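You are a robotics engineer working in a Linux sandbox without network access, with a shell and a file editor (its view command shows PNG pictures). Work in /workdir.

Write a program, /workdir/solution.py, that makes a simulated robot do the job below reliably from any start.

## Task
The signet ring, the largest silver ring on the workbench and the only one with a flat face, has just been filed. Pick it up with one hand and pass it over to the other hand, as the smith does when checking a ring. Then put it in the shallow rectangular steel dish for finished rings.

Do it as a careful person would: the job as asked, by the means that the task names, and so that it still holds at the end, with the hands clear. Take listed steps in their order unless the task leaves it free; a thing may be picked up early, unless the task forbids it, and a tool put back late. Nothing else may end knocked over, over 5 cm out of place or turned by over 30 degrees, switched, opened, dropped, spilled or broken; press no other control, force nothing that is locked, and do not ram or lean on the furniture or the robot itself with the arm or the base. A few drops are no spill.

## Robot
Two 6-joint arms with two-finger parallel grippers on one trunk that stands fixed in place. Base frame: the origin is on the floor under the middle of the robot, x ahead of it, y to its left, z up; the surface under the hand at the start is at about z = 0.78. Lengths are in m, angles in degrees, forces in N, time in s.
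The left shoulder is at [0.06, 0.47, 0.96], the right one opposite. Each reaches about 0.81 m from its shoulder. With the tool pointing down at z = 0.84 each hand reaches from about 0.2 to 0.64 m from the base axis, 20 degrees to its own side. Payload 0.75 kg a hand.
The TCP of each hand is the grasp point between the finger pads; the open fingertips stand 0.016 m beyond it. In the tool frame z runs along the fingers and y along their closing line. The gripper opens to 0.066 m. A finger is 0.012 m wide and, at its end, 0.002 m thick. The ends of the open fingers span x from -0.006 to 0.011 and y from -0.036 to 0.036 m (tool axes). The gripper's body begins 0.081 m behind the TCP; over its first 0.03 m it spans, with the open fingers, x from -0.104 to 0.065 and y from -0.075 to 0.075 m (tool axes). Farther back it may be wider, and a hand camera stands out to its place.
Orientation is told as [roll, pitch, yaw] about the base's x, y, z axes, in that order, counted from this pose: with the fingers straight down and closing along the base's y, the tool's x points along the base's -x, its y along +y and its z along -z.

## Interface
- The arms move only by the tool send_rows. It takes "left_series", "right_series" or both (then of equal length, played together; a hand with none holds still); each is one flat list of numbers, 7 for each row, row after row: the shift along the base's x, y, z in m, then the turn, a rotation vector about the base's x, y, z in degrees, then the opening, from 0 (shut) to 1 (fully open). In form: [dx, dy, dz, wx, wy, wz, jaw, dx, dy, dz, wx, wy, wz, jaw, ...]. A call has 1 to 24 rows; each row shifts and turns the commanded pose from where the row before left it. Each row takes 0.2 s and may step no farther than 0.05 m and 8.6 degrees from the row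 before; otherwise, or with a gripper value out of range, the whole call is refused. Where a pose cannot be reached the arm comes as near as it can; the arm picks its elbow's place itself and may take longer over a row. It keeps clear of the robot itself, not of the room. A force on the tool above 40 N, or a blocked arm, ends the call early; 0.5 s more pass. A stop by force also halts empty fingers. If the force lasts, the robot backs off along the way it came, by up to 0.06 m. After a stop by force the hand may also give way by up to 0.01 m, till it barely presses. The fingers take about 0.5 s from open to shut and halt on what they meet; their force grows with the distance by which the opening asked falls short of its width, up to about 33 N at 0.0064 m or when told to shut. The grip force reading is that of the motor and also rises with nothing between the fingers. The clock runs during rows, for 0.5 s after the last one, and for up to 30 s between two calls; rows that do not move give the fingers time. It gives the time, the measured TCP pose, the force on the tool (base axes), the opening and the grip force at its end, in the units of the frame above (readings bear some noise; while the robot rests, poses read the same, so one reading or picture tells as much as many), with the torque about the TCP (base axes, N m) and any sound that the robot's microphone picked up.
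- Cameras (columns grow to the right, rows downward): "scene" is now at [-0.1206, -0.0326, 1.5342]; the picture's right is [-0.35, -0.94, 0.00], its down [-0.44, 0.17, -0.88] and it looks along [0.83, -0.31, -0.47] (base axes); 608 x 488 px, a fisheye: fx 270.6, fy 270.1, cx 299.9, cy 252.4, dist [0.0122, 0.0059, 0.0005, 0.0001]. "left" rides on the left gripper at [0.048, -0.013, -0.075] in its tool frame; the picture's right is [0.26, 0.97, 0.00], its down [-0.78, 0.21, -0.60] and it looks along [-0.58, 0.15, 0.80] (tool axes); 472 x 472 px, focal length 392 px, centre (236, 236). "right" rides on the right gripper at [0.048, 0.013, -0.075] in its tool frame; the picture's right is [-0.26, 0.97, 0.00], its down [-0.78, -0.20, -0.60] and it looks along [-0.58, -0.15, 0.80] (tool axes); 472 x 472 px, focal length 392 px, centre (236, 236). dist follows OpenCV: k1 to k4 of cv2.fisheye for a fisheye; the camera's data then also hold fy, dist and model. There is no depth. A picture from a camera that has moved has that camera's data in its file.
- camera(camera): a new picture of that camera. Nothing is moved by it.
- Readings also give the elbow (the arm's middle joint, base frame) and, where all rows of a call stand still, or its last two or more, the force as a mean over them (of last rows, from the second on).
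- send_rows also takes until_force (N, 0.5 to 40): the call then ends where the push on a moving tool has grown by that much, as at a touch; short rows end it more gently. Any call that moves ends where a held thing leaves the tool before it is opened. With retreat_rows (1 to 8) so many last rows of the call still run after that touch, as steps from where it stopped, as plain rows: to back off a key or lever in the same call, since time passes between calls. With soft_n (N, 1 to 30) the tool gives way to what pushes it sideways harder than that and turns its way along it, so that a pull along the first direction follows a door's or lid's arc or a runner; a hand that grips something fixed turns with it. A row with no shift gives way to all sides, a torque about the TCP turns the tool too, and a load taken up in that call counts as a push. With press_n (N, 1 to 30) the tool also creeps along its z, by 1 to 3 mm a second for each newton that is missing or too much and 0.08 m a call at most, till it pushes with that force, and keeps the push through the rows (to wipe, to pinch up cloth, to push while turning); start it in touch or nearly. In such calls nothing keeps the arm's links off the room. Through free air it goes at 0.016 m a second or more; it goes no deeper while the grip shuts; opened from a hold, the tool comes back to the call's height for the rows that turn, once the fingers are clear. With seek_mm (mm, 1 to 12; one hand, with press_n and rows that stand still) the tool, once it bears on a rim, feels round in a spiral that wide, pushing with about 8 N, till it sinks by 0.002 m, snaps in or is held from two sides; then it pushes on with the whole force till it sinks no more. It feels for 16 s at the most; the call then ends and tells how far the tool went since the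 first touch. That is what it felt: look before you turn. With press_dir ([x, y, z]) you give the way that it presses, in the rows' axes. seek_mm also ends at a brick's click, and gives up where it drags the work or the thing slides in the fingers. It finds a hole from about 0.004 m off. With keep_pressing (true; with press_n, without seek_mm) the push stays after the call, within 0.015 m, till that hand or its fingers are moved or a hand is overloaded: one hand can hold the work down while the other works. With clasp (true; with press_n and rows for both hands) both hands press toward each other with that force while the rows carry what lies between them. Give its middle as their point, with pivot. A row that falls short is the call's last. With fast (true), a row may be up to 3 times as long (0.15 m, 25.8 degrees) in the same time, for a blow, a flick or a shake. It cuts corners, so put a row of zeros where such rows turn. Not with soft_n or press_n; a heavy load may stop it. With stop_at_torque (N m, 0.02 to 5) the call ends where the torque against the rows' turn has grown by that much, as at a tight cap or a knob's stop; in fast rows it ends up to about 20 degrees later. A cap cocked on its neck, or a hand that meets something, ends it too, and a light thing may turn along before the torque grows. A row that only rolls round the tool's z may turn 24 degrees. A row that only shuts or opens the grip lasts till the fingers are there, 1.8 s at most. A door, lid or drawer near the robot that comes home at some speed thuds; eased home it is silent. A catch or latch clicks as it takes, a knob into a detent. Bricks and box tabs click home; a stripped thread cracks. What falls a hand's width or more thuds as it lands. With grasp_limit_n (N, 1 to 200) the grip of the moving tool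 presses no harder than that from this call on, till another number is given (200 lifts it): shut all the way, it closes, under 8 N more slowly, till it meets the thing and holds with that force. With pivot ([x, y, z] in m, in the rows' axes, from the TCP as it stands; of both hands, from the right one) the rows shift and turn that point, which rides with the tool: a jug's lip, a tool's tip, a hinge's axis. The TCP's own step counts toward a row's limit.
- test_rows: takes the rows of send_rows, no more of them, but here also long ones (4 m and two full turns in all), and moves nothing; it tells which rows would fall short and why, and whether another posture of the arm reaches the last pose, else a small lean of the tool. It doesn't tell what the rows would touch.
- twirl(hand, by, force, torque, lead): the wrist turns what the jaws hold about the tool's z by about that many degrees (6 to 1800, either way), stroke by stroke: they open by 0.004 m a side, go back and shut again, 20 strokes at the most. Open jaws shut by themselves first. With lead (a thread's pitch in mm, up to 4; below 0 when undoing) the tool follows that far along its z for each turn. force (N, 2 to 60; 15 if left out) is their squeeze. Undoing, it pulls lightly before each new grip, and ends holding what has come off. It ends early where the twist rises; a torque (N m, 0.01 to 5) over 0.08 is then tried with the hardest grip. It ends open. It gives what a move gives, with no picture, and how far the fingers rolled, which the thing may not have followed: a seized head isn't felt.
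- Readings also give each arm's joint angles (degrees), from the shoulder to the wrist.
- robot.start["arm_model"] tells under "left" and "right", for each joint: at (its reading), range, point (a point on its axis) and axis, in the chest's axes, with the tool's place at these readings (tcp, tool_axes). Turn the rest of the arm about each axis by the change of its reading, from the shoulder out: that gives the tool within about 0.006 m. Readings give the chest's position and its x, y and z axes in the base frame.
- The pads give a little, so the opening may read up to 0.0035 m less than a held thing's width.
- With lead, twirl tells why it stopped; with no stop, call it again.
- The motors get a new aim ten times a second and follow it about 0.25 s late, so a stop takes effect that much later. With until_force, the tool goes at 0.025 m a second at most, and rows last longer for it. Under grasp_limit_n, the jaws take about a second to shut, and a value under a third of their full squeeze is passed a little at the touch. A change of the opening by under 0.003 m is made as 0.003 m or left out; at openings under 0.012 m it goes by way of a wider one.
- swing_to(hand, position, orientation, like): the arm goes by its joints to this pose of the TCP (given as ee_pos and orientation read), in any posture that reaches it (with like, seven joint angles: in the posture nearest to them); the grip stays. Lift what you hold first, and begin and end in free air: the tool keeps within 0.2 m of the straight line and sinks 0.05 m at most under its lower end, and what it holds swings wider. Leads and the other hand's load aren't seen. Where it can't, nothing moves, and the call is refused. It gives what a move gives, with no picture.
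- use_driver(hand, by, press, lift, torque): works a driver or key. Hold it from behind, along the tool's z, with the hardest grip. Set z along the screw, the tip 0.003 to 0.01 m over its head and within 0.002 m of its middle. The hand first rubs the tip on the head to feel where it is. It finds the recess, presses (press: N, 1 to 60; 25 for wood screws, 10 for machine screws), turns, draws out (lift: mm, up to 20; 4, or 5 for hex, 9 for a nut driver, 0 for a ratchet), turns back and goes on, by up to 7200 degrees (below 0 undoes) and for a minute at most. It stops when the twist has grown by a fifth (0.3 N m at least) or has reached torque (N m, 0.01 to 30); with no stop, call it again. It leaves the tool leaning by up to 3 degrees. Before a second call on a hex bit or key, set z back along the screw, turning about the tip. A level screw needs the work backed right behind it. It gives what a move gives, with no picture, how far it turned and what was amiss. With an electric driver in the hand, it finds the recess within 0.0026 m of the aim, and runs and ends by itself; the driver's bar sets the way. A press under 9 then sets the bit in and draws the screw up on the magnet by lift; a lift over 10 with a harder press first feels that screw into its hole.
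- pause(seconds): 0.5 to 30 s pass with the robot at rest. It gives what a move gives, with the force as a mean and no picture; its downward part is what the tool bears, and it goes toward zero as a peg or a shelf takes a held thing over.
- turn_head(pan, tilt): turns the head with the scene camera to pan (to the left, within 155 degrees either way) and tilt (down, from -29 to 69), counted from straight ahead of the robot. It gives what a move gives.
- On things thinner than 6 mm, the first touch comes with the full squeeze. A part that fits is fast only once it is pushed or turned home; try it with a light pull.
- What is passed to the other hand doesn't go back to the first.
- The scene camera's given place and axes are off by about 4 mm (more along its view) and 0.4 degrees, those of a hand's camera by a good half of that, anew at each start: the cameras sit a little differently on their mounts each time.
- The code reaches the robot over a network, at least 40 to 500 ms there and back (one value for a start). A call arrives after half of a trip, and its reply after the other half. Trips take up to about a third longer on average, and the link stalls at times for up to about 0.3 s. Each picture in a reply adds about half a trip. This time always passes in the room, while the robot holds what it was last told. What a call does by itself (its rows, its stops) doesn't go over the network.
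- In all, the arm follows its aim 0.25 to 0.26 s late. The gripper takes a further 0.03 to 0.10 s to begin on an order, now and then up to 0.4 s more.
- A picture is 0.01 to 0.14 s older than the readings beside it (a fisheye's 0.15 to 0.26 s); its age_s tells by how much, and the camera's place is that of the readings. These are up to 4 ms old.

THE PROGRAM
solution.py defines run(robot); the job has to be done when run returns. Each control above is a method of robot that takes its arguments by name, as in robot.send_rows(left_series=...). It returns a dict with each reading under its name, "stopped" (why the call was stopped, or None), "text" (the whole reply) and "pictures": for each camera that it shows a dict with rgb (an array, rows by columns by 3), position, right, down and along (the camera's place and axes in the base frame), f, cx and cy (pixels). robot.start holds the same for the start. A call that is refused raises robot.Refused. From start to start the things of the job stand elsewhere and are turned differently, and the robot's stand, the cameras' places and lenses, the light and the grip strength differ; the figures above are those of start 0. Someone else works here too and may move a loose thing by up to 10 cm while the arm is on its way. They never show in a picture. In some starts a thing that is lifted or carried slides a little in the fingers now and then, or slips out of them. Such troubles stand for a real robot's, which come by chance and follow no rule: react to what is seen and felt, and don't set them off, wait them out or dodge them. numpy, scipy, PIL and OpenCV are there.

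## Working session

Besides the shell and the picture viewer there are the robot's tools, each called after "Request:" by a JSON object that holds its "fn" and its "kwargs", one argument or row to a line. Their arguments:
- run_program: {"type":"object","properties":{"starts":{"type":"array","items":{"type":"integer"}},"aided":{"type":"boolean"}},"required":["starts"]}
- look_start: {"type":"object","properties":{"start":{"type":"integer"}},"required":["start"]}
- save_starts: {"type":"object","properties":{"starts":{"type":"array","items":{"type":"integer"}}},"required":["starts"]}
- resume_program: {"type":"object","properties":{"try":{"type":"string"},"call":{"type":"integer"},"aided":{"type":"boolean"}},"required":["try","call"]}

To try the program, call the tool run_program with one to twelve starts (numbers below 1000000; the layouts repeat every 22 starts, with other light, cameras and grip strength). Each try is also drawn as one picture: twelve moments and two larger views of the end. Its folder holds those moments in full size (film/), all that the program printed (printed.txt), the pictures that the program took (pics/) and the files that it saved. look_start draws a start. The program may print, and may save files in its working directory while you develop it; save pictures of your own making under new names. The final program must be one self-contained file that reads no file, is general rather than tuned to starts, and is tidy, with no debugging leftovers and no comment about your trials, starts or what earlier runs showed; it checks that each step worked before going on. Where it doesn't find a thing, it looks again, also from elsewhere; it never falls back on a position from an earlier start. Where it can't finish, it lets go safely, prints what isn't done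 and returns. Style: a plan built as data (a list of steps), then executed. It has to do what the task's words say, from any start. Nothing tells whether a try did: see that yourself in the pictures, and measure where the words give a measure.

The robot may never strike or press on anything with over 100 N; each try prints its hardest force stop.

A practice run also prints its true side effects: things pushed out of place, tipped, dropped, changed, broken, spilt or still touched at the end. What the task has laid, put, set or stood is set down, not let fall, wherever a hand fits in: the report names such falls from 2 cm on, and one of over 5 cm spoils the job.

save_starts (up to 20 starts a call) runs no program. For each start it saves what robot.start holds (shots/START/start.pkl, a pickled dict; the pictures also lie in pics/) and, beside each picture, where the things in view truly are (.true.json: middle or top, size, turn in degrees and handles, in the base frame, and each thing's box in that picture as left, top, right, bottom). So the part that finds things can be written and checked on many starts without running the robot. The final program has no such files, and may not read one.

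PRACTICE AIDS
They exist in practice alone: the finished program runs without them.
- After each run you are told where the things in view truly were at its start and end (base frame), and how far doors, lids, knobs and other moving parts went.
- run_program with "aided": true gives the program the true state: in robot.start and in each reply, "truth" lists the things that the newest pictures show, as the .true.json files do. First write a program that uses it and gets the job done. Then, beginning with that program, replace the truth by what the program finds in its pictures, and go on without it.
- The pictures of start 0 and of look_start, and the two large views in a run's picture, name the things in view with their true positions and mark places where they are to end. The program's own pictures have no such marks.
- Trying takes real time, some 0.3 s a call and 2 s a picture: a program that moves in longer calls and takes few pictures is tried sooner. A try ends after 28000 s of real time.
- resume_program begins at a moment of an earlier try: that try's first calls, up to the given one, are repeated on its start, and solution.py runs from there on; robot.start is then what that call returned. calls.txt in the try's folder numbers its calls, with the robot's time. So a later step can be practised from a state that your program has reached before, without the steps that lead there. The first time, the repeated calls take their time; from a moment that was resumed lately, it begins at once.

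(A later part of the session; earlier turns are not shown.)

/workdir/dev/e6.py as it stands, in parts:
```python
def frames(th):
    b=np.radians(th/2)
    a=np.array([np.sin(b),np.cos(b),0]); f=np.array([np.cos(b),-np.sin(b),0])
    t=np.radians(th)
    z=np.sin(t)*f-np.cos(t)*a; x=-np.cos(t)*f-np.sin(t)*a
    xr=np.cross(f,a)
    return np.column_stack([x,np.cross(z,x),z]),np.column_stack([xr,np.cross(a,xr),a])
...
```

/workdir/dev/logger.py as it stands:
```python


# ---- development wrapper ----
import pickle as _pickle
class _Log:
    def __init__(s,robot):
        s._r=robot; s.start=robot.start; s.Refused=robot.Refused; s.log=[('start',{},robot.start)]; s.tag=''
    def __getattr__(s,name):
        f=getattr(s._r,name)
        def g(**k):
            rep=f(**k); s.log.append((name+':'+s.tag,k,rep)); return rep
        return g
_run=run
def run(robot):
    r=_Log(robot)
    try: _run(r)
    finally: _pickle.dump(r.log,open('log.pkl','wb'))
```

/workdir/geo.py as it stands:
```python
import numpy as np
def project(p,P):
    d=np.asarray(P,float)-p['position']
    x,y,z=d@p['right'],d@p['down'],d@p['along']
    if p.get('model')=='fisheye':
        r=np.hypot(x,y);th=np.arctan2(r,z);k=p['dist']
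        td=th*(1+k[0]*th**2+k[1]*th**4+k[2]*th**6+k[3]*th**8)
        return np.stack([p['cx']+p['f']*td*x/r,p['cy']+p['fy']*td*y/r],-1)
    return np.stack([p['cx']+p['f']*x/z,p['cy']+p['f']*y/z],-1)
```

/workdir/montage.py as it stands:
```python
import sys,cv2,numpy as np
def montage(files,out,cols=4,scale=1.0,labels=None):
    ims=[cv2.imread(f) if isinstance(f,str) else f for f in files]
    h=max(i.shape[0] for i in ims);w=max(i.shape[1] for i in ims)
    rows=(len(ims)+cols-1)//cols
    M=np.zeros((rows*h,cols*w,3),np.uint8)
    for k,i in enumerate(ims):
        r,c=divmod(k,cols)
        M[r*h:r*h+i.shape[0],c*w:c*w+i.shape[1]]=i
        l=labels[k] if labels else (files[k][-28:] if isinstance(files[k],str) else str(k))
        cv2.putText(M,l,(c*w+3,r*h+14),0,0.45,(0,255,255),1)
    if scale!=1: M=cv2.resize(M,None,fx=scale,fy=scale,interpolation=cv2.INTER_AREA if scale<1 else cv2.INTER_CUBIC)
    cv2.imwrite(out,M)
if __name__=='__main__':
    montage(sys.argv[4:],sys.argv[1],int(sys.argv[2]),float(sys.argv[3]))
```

Request:
{"fn": "run_program", "kwargs": {
  "starts": [1,6,13,20],
  "aided": true
}}

```text
start 1: the program ran to its end; ended at 53 s after 43 calls; force stops 0; side effects: finished signet is still touched; picture: runs/009_start1/film.png
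truly, at the start (base frame, m): polished signet ring middle [0.641, 0.146, 0.786], turned -83.0 degrees; steel dish middle [0.592, -0.061, 0.789], turned -76.0 degrees; polishing mop middle [0.73, -0.333, 0.888], turned to -0.0 degrees (shut 0.0, open 360.0); pink plastic bowl middle [0.745, -0.035, 0.8], turned 90.0 degrees; borax cake middle [0.745, -0.035, 0.794], turned 90.0 degrees
truly, at the end (base frame, m): polished signet ring middle [0.397, -0.009, 0.916], turned -23.0 degrees; steel dish middle [0.592, -0.061, 0.789], turned -76.0 degrees; pink plastic bowl middle [0.745, -0.035, 0.8], turned 90.0 degrees; borax cake middle [0.745, -0.035, 0.794], turned 90.0 degrees; fine emery stick middle [0.796, -0.25, 0.783], turned 91.0 degrees; polishing mop middle [0.73, -0.333, 0.888], turned to -0.0 degrees (shut 0.0, open 360.0); coarse emery stick middle [0.822, -0.25, 0.783], turned 87.0 degrees; white tile offcut middle [0.884, -0.24, 0.783], turned 94.0 degrees; paintbrush middle [0.893, -0.012, 0.784], turned 33.0 degrees; ornate band ring middle [0.933, -0.064, 0.787], turned 90.0 degrees; ornate band ring middle [0.933, -0.033, 0.786], turned 90.0 degrees; ornate band ring middle [0.94, -0.09, 0.786], turned 90.0 degrees; bench polisher middle [0.73, -0.47, 0.859], turned 90.0 degrees; ornate band ring middle [0.955, -0.102, 0.787], turned 90.0 degrees; ornate band ring middle [0.955, -0.07, 0.786], turned 90.0 degrees; red bottle cap middle [0.93, 0.095, 0.786], turned 90.0 degrees
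truly, parts that move: polishing mop turns from 0 (shut) to 360 (open) degrees: -0 at the start, -0 to -0 on the way, -0 at the end; round-nose pliers handle turns from 0 (shut) to 28 (open) degrees: 0 at the start, 0 to 0 on the way, 0 at the end; tweezers arm turns from 0 (shut) to 4 (open) degrees: 0 at the start, 0 to 0 on the way, 0 at the end

start 6: the program ran to its end; ended at 62 s after 44 calls; force stops 0; side effects: finished signet is still touched; picture: runs/009_start6/film.png
truly, at the start (base frame, m): polished signet ring middle [0.506, 0.174, 0.786], turned -56.0 degrees; steel dish middle [0.598, -0.243, 0.789], turned 157.0 degrees
truly, at the end (base frame, m): polished signet ring middle [0.393, -0.012, 0.918], turned -17.0 degrees; steel dish middle [0.598, -0.243, 0.789], turned 157.0 degrees; pink plastic bowl middle [0.745, -0.185, 0.8], turned 90.0 degrees; borax cake middle [0.745, -0.185, 0.794], turned 90.0 degrees; fine emery stick middle [0.796, -0.4, 0.783], turned 91.0 degrees; polishing mop middle [0.73, -0.483, 0.888], turned to -0.0 degrees (shut 0.0, open 360.0); coarse emery stick middle [0.822, -0.4, 0.783], turned 87.0 degrees; white tile offcut middle [0.884, -0.39, 0.783], turned 94.0 degrees; paintbrush middle [0.893, -0.162, 0.784], turned 33.0 degrees; ornate band ring middle [0.933, -0.214, 0.787], turned 90.0 degrees; ornate band ring middle [0.933, -0.183, 0.786], turned 90.0 degrees; ornate band ring middle [0.94, -0.24, 0.786], turned 90.0 degrees; bench polisher middle [0.73, -0.62, 0.859], turned 90.0 degrees; ornate band ring middle [0.955, -0.252, 0.787], turned 90.0 degrees; ornate band ring middle [0.955, -0.22, 0.786], turned 90.0 degrees; ornate band ring middle [0.953, -0.171, 0.784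], turned 90.0 degrees
truly, parts that move: polishing mop turns from 0 (shut) to 360 (open) degrees: -0 at the start, -0 to -0 on the way, -0 at the end; round-nose pliers handle turns from 0 (shut) to 28 (open) degrees: 0 at the start, 0 to 0 on the way, 0 at the end; scale tare button slides from 0 (shut) to 2 (open) mm: -0 at the start, -0 to -0 on the way, -0 at the end; flat-nose pliers handle turns from 0 (shut) to 28 (open) degrees: 0 at the start, 0 to 0 on the way, 0 at the end

start 13: the program ran to its end; ended at 63 s after 46 calls; force stops 0; side effects: none; picture: runs/009_start13/film.png
truly, at the start (base frame, m): polished signet ring middle [0.661, 0.117, 0.786], turned 3.0 degrees; steel dish middle [0.596, -0.012, 0.789], turned -113.0 degrees
truly, at the end (base frame, m): polished signet ring middle [0.576, 0.147, 0.786], turned 6.0 degrees; steel dish middle [0.596, -0.012, 0.789], turned -113.0 degrees; square needle file middle [0.761, 0.054, 0.783], turned 88.0 degrees; round needle file middle [0.783, 0.046, 0.783], turned 91.0 degrees; pink plastic bowl middle [0.745, -0.185, 0.8], turned 90.0 degrees; flat needle file middle [0.805, 0.038, 0.783], turned 94.0 degrees; round-nose pliers handle middle [0.786, 0.211, 0.783], turned to 0.0 degrees (shut 0.0, open 28.0); round-nose pliers middle [0.779, 0.223, 0.784], turned -174.0 degrees; paintbrush middle [0.893, -0.162, 0.784], turned 33.0 degrees; fine emery stick middle [0.796, -0.4, 0.783], turned 91.0 degrees; coarse emery stick middle [0.822, -0.4, 0.783], turned 87.0 degrees; scale middle [0.725, 0.36, 0.789], turned 90.0 degrees
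truly, parts that move: polishing mop turns from 0 (shut) to 360 (open) degrees: -0 at the start, -0 to -0 on the way, -0 at the end; round-nose pliers handle turns from 0 (shut) to 28 (open) degrees: 0 at the start, 0 to 0 on the way, 0 at the end; scale tare button slides from 0 (shut) to 2 (open) mm: -0 at the start, -0 to -0 on the way, -0 at the end; flat-nose pliers handle turns from 0 (shut) to 28 (open) degrees: 0 at the start, 0 to 0 on the way, 0 at the end; tweezers arm turns from 0 (shut) to 4 (open) degrees: 0 at the start, 0 to 0 on the way, 0 at the end; catch drawer slides from 0 (shut) to 270 (open) mm: 115 at the start, 115 to 115 on the way, 115 at the end

start 20: the program ran to its end; ended at 55 s after 43 calls; force stops 0; side effects: none; picture: runs/009_start20/film.png
truly, at the start (base frame, m): polished signet ring middle [0.511, -0.01, 0.786], turned -52.0 degrees; steel dish middle [0.647, -0.109, 0.789], turned 91.0 degrees
truly, at the end (base frame, m): steel dish middle [0.647, -0.109, 0.789], turned 91.0 degrees; square needle file middle [0.761, -0.046, 0.783], turned 88.0 degrees; round needle file middle [0.783, -0.054, 0.783], turned 91.0 degrees; flat needle file middle [0.805, -0.062, 0.783], turned 94.0 degrees; flat-nose pliers middle [0.9, -0.072, 0.784], turned -171.0 degrees; paintbrush middle [0.893, -0.262, 0.784], turned 33.0 degrees; steel tweezers middle [0.946, -0.053, 0.784], turned 179.0 degrees; tweezers arm middle [0.954, -0.049, 0.784], turned to 0.0 degrees (shut 0.0, open 4.0); fine emery stick middle [0.796, -0.5, 0.783], turned 91.0 degrees; brass wire brush middle [1.009, -0.077, 0.798], turned 15.0 degrees; coarse emery stick middle [0.822, -0.5, 0.783], turned 87.0 degrees; scale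 middle [0.725, 0.26, 0.789], turned 90.0 degrees; catch drawer middle [0.994, -0.176, 0.698], slid to 0.115 (shut 0.0, open 0.27); soldering brick middle [0.969, 0.064, 0.798], turned 90.0 degrees
truly, parts that move: polishing mop turns from 0 (shut) to 360 (open) degrees: -0 at the start, -0 to -0 on the way, -0 at the end; flat-nose pliers handle turns from 0 (shut) to 28 (open) degrees: 0 at the start, 0 to 0 on the way, 0 at the end; tweezers arm turns from 0 (shut) to 4 (open) degrees: 0 at the start, 0 to 0 on the way, 0 at the end; catch drawer slides from 0 (shut) to 270 (open) mm: 115 at the start, 115 to 115 on the way, 115 at the end
```

```bash
cd /workdir; for s in 1 6 13 20; do echo == $s; grep -vE "look (left|right|scene) (park|h0|d0)" runs/009_start$s/o.txt | tr -s ' ' | sed 's/inR.*//;' | grep -vE "^(park|back|d0)" | cut -c1-110; done; cat > show.py <<'E'
import sys,pickle,cv2,numpy as np,re
from montage import montage
# show.py out cols scale regex runs...
ims=[];lab=[]
for d in sys.argv[5:]:
    for i,(n,k,r) in enumerate(pickle.load(open(d+'/log.pkl','rb'))):
        if n.startswith('camera') and re.fullmatch(sys.argv[4],k['camera']+':'+n[7:]):
            ims.append(np.ascontiguousarray(r['pictures'][k['camera']]['rgb'][:,:,::-1]));lab.append(f"{d.split('/')[-1]} #{i} {k['camera']} {n[7:]}")
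montage(ims,sys.argv[1],int(sys.argv[2]),float(sys.argv[3]),lab)
E
python3 show.py viz/a.png 4 0.9 'right:r0.*|left:r' runs/009_start{1,6,13}
```

```text
== 1
h0.11 left [ -4.1 -0.6 -16.9] [-1.5 0.3 -2.5] [ 1.6 -1.4 3.2] w 0.05
h0.06 left [-2.8 1.5 0.9] [-0.1 0.5 0.7] w 0.05
h0.025 left [-1.6 1.2 -1.6] [ 0.6 -0.6 0.4] w 0.05
z0.003 left [-1.5 0.9 -0.4] w 0.05
 look left z0.003 [0.641, 0.146, 0.786] -83.0 1 inL [ 1.2 -0. 2.3] 
z-0.002 left [1.9 0.4 2.2] w 0.05
z-0.006 left [ 2.2 -0.1 5.7] w 0.0497
up left [ -0.9 -0.9 -16.5] w 0.025
 look left up [0.636, 0.144, 0.866] -79.0 4 inL [ 4.3 -2.9 1.5] 
hp left [-2.4 -5.5 12.7] [-1.8 -1. 1.3] w 0.025
r0.08 right [ -7. 0.6 -14.7] [-0.5 0.3 -0.5] w 0.045
 look right r0.08 [0.398, -0.01, 0.919] -23.0 88 inL [21.8 12.4 3.2] 
r0.05 right [ 2.2 -1.4 -2.9] [0.2 0.4 0.4] w 0.045
 look right r0.05 [0.397, -0.01, 0.919] -23.0 88 inL [22.8 12.4 3. ] 
r0.025 right [-1.9 -1.5 -1.7] [ 1. 1.3 -0.5] [-1.5 0.7 -0.7] w 0.045
 look right r0.025 [0.397, -0.01, 0.918] -23.0 88 inL [22.8 13.4 3. ] 
 look left r [0.397, -0.01, 0.918] -23.0 88 inL [22.8 13.4 3. ] 
== 6
h0.11 left [ -5. 2.8 -10.2] [ 1.5 -1.4 1.3] [-0.7 -0.1 0.3] w 0.05
h0.06 left [-2.4 -0.4 -2.4] [ 0.7 -1.8 0.6] [ 0.5 -0. 0.3] w 0.05
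h0.025 left [-3.2 0.6 -1.9] [0.7 0.4 0.2] w 0.05
z0.003 left [0. 0.5 0.8] w 0.05
 look left z0.003 [0.506, 0.174, 0.786] -56.0 1 inL [ 2.5 -0.5 3. ] 
z-0.002 left [0.7 0.1 0.6] w 0.05
z-0.006 left [ 0.8 -0.6 3.7] w 0.0497
up left [ 1.2 2.1 -5.4] w 0.0219
 look left up [0.501, 0.17, 0.884] -53.0 1 inL [ 0.2 -8.5 -3.9] 
hp left [-8.5 -3.8 -4. ] [-2.1 -2.1 -2. ] w 0.0219
r0.08 right [ -8.6 -1.2 -15.8] [-0.8 1.6 -1.1] [0.7 1.3 2.2] w 0.045
 look right r0.08 [0.392, -0.012, 0.919] -17.0 90 inL [27.4 9. 4.1] 
r0.05 right [ 1.1 -1.1 -1.4] [ 0.1 -0.1 -0.1] w 0.045
 look right r0.05 [0.393, -0.012, 0.919] -17.0 90 inL [26.4 9. 4.3] 
r0.025 right [ 0.2 -1.6 1.8] [ 0.1 0. -0.3] w 0.045
 look right r0.025 [0.393, -0.012, 0.918] -17.0 90 inL [26.4 10. 4.3] 
 look left r [0.393, -0.012, 0.918] -17.0 90 inL [26.4 10. 4.3] 
== 13
h0.11 left [ -6.5 1.8 -16.4] [ 0.9 0.4 -4.8] [ 1.1 -0.7 0.5] w 0.0499
h0.06 left [-3.1 1.6 3.3] [1.8 0.1 1.4] [1.1 0. 0.3] w 0.0499
h0.025 left [-0.5 1.2 -1.3] [-0.5 -0.1 -0.7] w 0.0499
z0.003 left [-0.6 -0.7 -0.3] w 0.0499
 look left z0.003 [0.661, 0.117, 0.786] 3.0 1 inL [3. 0.9 1. ] 
z-0.002 left [-0.1 -0.5 0.8] w 0.0499
z-0.006 left [0.5 0.1 1.4] w 0.0499
z-0.01 left [ 1.2 -0.6 4.2] w 0.0499
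up left [ 0.3 1.2 -10.3] w 0.0
 look left up [0.661, 0.117, 0.786] 3.0 1 inL [54.7 -1.6 71.1] 
hp left [-5. -6. 9.5] [0.6 0.2 1.7] w 0.0
r0.08 right [ -7.8 -0.8 -13.2] [-0.2 -1. 0.3] w 0.0451
 look right r0.08 [0.576, 0.147, 0.786] 6.0 1 inL [-195.3 145.2 -87.6] 
r0.05 right [-0. 0.2 -2. ] [ 0.4 1. -2.2] [0.6 0.8 1.8] w 0.0451
 look right r0.05 [0.576, 0.147, 0.786] 6.0 1 inL [-195.3 145.2 -87.6] 
r0.025 right [-0.9 -1.2 0.1] [ 1.8 0.3 -0.1] [0.1 0.6 0.2] w 0.0451
 look right r0.025 [0.576, 0.147, 0.786] 6.0 1 inL [-195.3 145.2 -87.6] 
 look left r [0.576, 0.147, 0.786] 6.0 1 inL [-195.3 145.2 -87.6] 
== 20
h0.11 left [-11.4 2.5 -18. ] [ 1.2 1.2 -4. ] [-0.5 -0.5 -0.5] w 0.05
h0.06 left [ 0.1 -1.3 5.1] [ 0.4 -1.6 1.4] [-0.8 0.7 -1.3] w 0.05
h0.025 left [-1.8 0.5 -3.6] [ 0.6 0.2 -2.6] [-1.7 2.8 -5. ] w 0.05
z0.003 left [-2.8 -0.5 3.7] w 0.05
 look left z0.003 [0.511, -0.01, 0.786] -52.0 1 inL [3.3 2.4 5.8] 
up left [ 2.1 -1.1 -5.3] w 0.0
 look left up [0.516, -0.02, 0.786] -42.0 1 inL [38.6 -4. 86.9] 
hp left [-7.8 -5.2 6.1] [-1.2 0. 1.3] w 0.0
r0.08 right [ -1. 1.4 -12.6] [ 0.5 -0.5 0.7] w 0.0449
 look right r0.08 [0.516, -0.02, 0.786] -42.0 1 inL [-89.2 145.2 43.8] 
r0.05 right [-1.7 -0.9 1.3] [ 0.8 -0.1 -1.2] w 0.0449
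 look right r0.05 [0.516, -0.02, 0.786] -42.0 1 inL [-89.2 145.2 43.8] 
r0.025 right [-1.2 -0.7 1. ] [ 0.2 1.2 -1.9] [ 0.4 -0.8 -3.3] w 0.0449
 look right r0.025 [0.516, -0.02, 0.786] -42.0 1 inL [-89.2 145.2 43.8] 
 look left r [0.516, -0.02, 0.786] -42.0 1 inL [-89.2 145.2 43.8] 
```

View /workdir/viz/a.png

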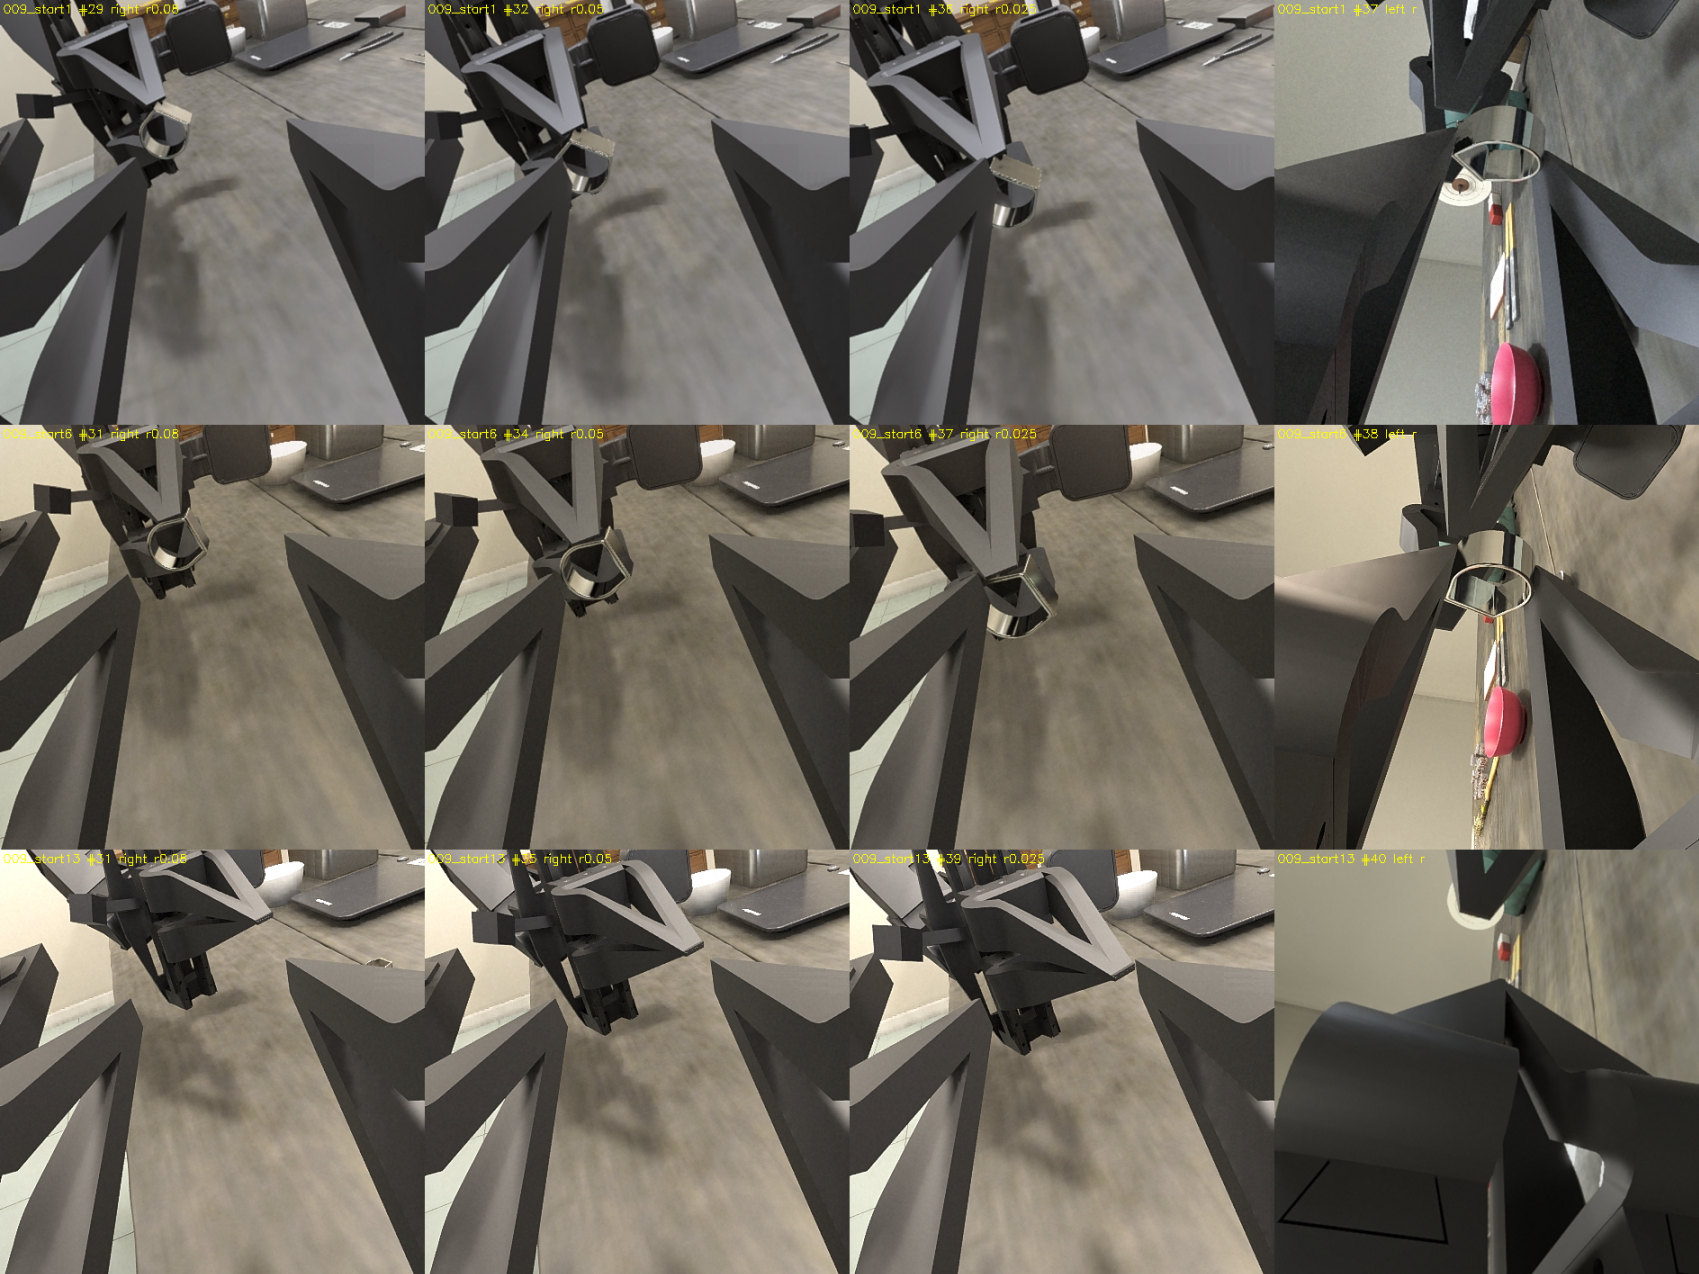

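```bash
cd /workdir; python3 show.py viz/a.png 5 0.75 'left:(h0|z0|up).*' runs/009_start{13,20,6}; python3 -c "
import pickle
L=pickle.load(open('runs/009_start13/log.pkl','rb'))
for i,(n,k,r) in enumerate(L):
    if 16<i<28: print(i,n,r.get('t'),r.get('left_ee_pos'),r.get('left_width'),r.get('left_grasp_force'),[l for l in r['text'].split('\n') if not l.startswith(('t:','left','right','chest','head'))],[t['centre'] for t in r['truth'] if 'signet' in t['name']])
"
```

```text
17 camera:h0.025 None None None None ['taken'] []
18 send_rows:z0.003 22.2 [0.6534, 0.1204, 0.8012] 0.0499 0.0 [] []
19 camera:z0.003 None None None None ['taken'] []
20 send_rows:z-0.002 23.7 [0.6539, 0.1207, 0.7973] 0.0499 0.1 [] []
21 send_rows:z-0.006 24.9 [0.6544, 0.1212, 0.7938] 0.0499 0.0 [] []
22 send_rows:z-0.01 26.2 [0.6551, 0.1206, 0.7926] 0.0499 0.1 [] []
23 send_rows:z-0.01 27.6 [0.658, 0.1242, 0.7916] 0.0 23.7 [] []
24 send_rows:up 29.7 [0.6528, 0.1231, 0.8883] 0.0 24.0 [] []
25 camera:up None None None None ['taken'] []
26 send_rows:hp 34.4 [0.4099, 0.0092, 0.9392] 0.0 23.8 [] []
27 send_rows:hp 35.4 [0.4153, 0.0153, 0.9316] 0.0 24.0 [] []
```

View /workdir/viz/a.png

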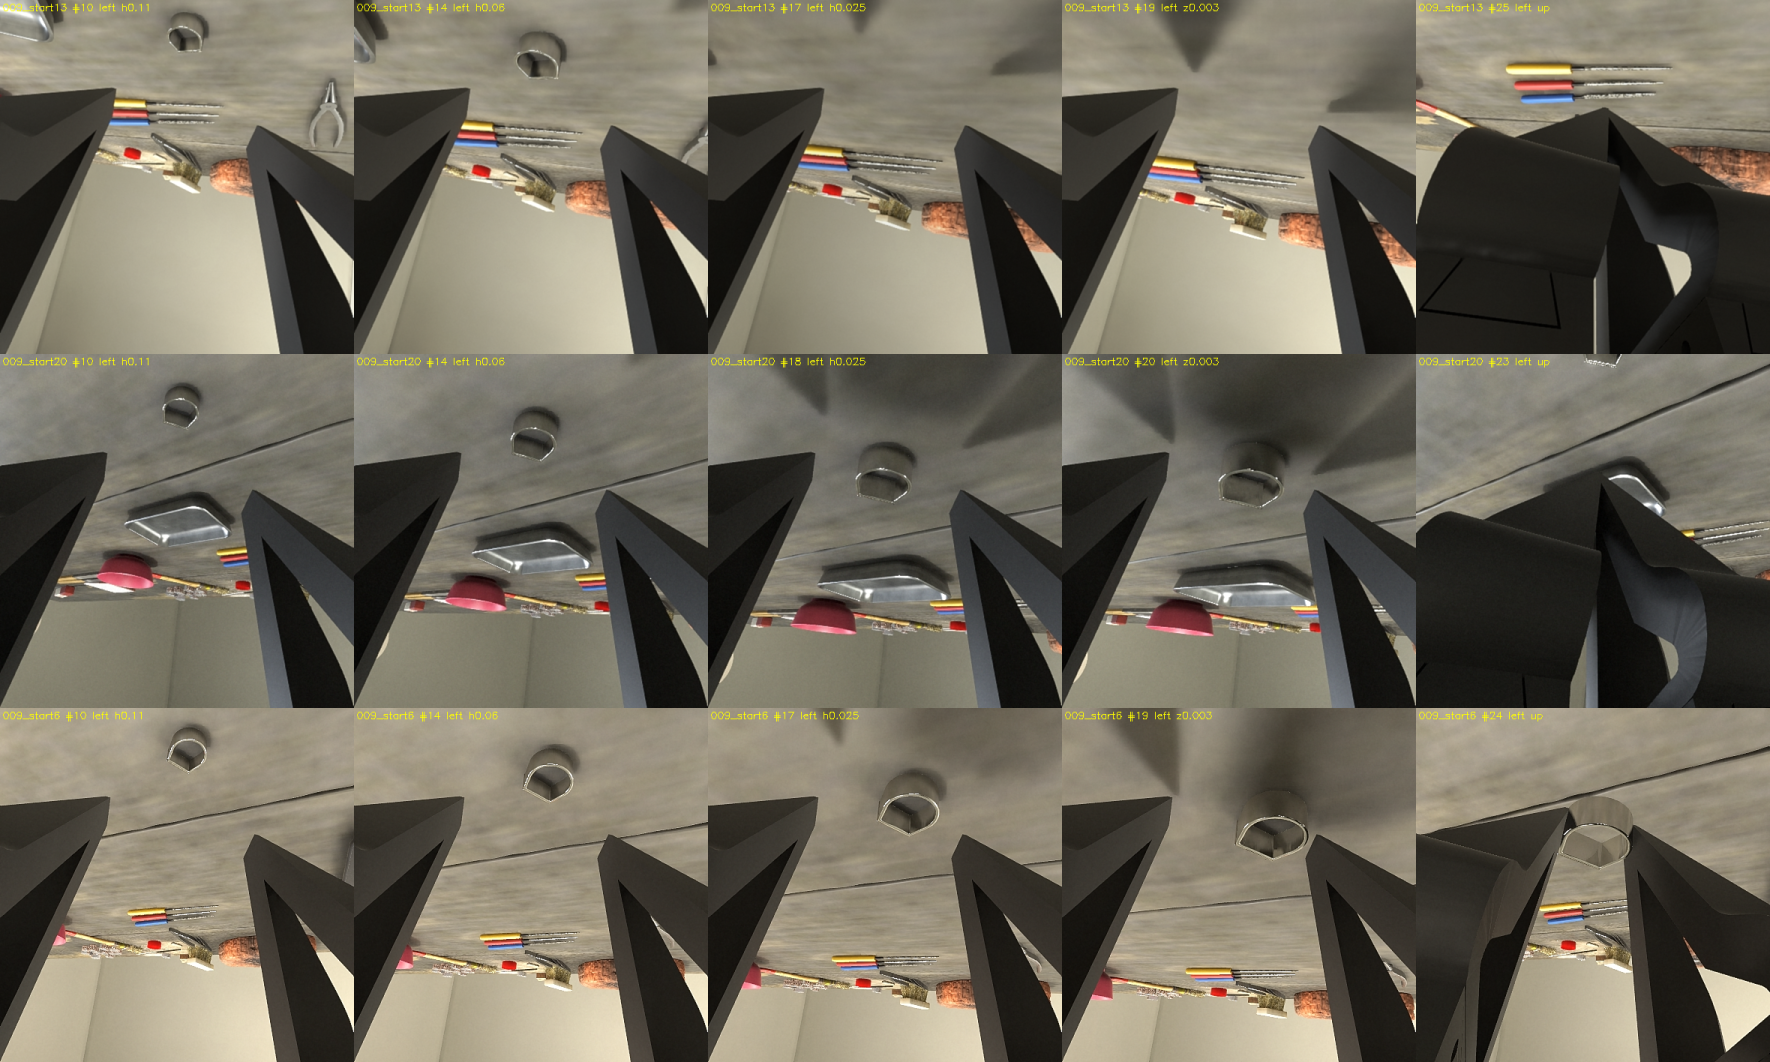

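```bash
cd /workdir
python3 -c "
import pickle,cv2,numpy as np
from geo import *
from montage import montage
ims=[];lab=[]
for d,i in (('005_start0',None),('009_start6',14),('009_start6',19),('009_start20',18),('009_start1',None),('008_start14',None)):
    L=pickle.load(open(f'runs/{d}/log.pkl','rb'))
    if i is None: i=[j for j,l in enumerate(L) if l[0] in('camera:h0.12','camera:h0.025','camera:h0.02')][0 if d[2]=='5' else -1]
    r=L[i][2];p=r['pictures']['left'];t=[t for t in r['truth'] if 'signet' in t['name']][0]
    b=t['box'];u=project(p,t['centre']);du=np.array([(b[0]+b[2])/2,(b[1]+b[3])/2])-u
    g=(np.arange(480)-240)*0.00008;X,Y=np.meshgrid(g,-g);c,s=np.cos(np.radians(t['yaw'])),np.sin(np.radians(t['yaw']))
    P=np.stack([t['centre'][0]+c*X-s*Y,t['centre'][1]+s*X+c*Y,0*X+0.791],-1)
    uv=(project(p,P)+du).astype(np.float32)
    im=cv2.remap(p['rgb'],uv[...,0],uv[...,1],cv2.INTER_CUBIC)[:,:,::-1]
    im=np.clip(im*1.5,0,255).astype(np.uint8)
    for k in range(-15,16,5):
        for l in range(-15,16,5): cv2.circle(im,(int(240+k*12.5),int(240+l*12.5)),1,(0,0,255),-1)
    ims.append(im);lab.append(d)
montage(ims,'viz/a.png',3,1,lab)
"
```

```text
Traceback (most recent call last):
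  File "<string>", line 10, in <module>
    b=t['box'];u=project(p,t['centre']);du=np.array([(b[0]+b[2])/2,(b[1]+b[3])/2])-u
      ~^^^^^^^
KeyError: 'box'
```

View /workdir/viz/a.png

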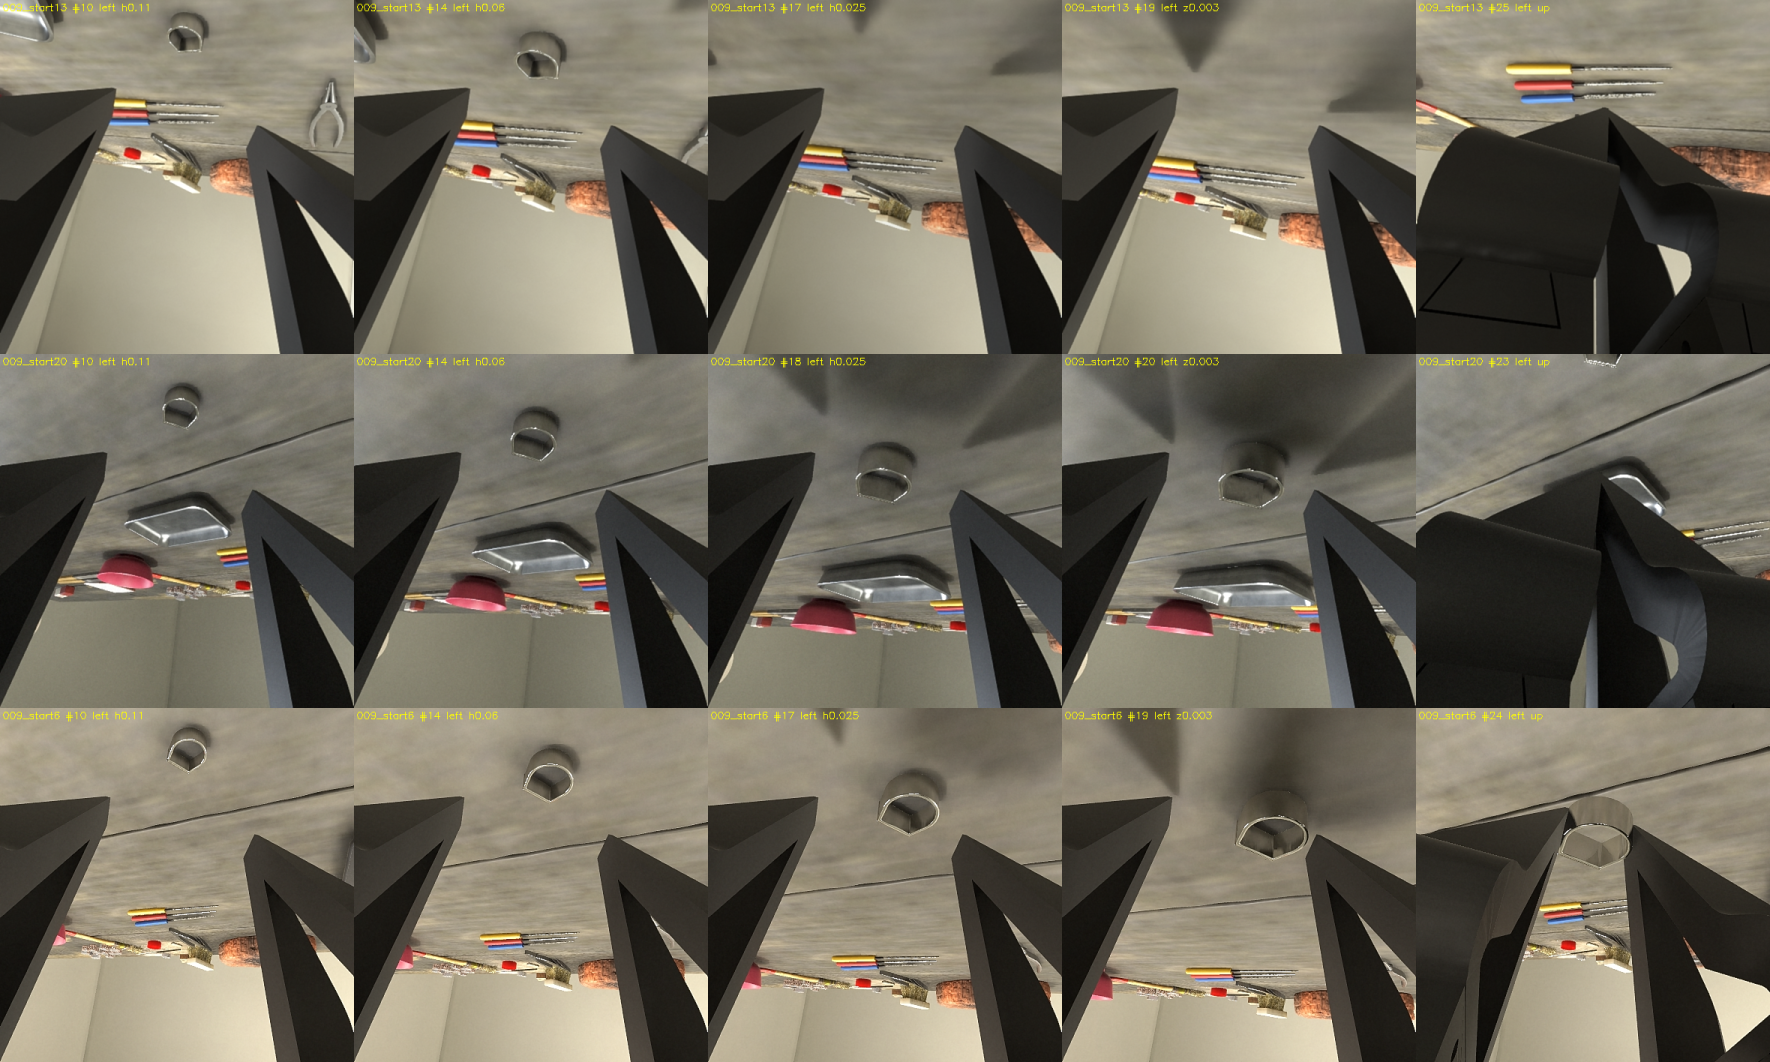

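```bash
cd /workdir; python3 -c "
import pickle,cv2,numpy as np
from geo import *
from montage import montage
ims=[];lab=[]
for d,i,uv0 in (('005_start0',None,(237,85)),('009_start6',19,(280,172)),('009_start20',18,(235,175))):
    L=pickle.load(open(f'runs/{d}/log.pkl','rb'))
    if i is None: i=[j for j,l in enumerate(L) if l[0] in('camera:h0.12',)][0]
    r=L[i][2];p=r['pictures']['left'];t=[t for t in r['truth'] if 'signet' in t['name']][0]
    du=np.array(uv0)-project(p,np.array(t['centre'])+[0,0,0.005])
    g=(np.arange(480)-240)*0.00008;X,Y=np.meshgrid(g,-g);c,s=np.cos(np.radians(t['yaw'])),np.sin(np.radians(t['yaw']))
    P=np.stack([t['centre'][0]+c*X-s*Y,t['centre'][1]+s*X+c*Y,0*X+0.791],-1)
    uv=(project(p,P)+du).astype(np.float32)
    im=cv2.remap(p['rgb'],uv[...,0],uv[...,1],cv2.INTER_CUBIC)[:,:,::-1]
    im=np.clip(im*1.5,0,255).astype(np.uint8).copy()
    for k in range(-15,16,5):
        for l in range(-15,16,5): cv2.circle(im,(int(240+k*12.5),int(240+l*12.5)),1,(0,0,255),-1)
    ims.append(im);lab.append(d)
for d,i,uv0 in (('009_start6',37,(190,190)),('009_start1',36,(180,205)),('009_start6',38,(240,165))):
    r=pickle.load(open(f'runs/{d}/log.pkl','rb'))[i][2];p=list(r['pictures'].values())[0]
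    ims.append(cv2.resize(cv2.getRectSubPix(p['rgb'],(120,120),uv0)[:,:,::-1],None,fx=4,fy=4,interpolation=cv2.INTER_CUBIC));lab.append(d)
montage(ims,'viz/a.png',3,1,lab)
"
```

```text
(no output)
```

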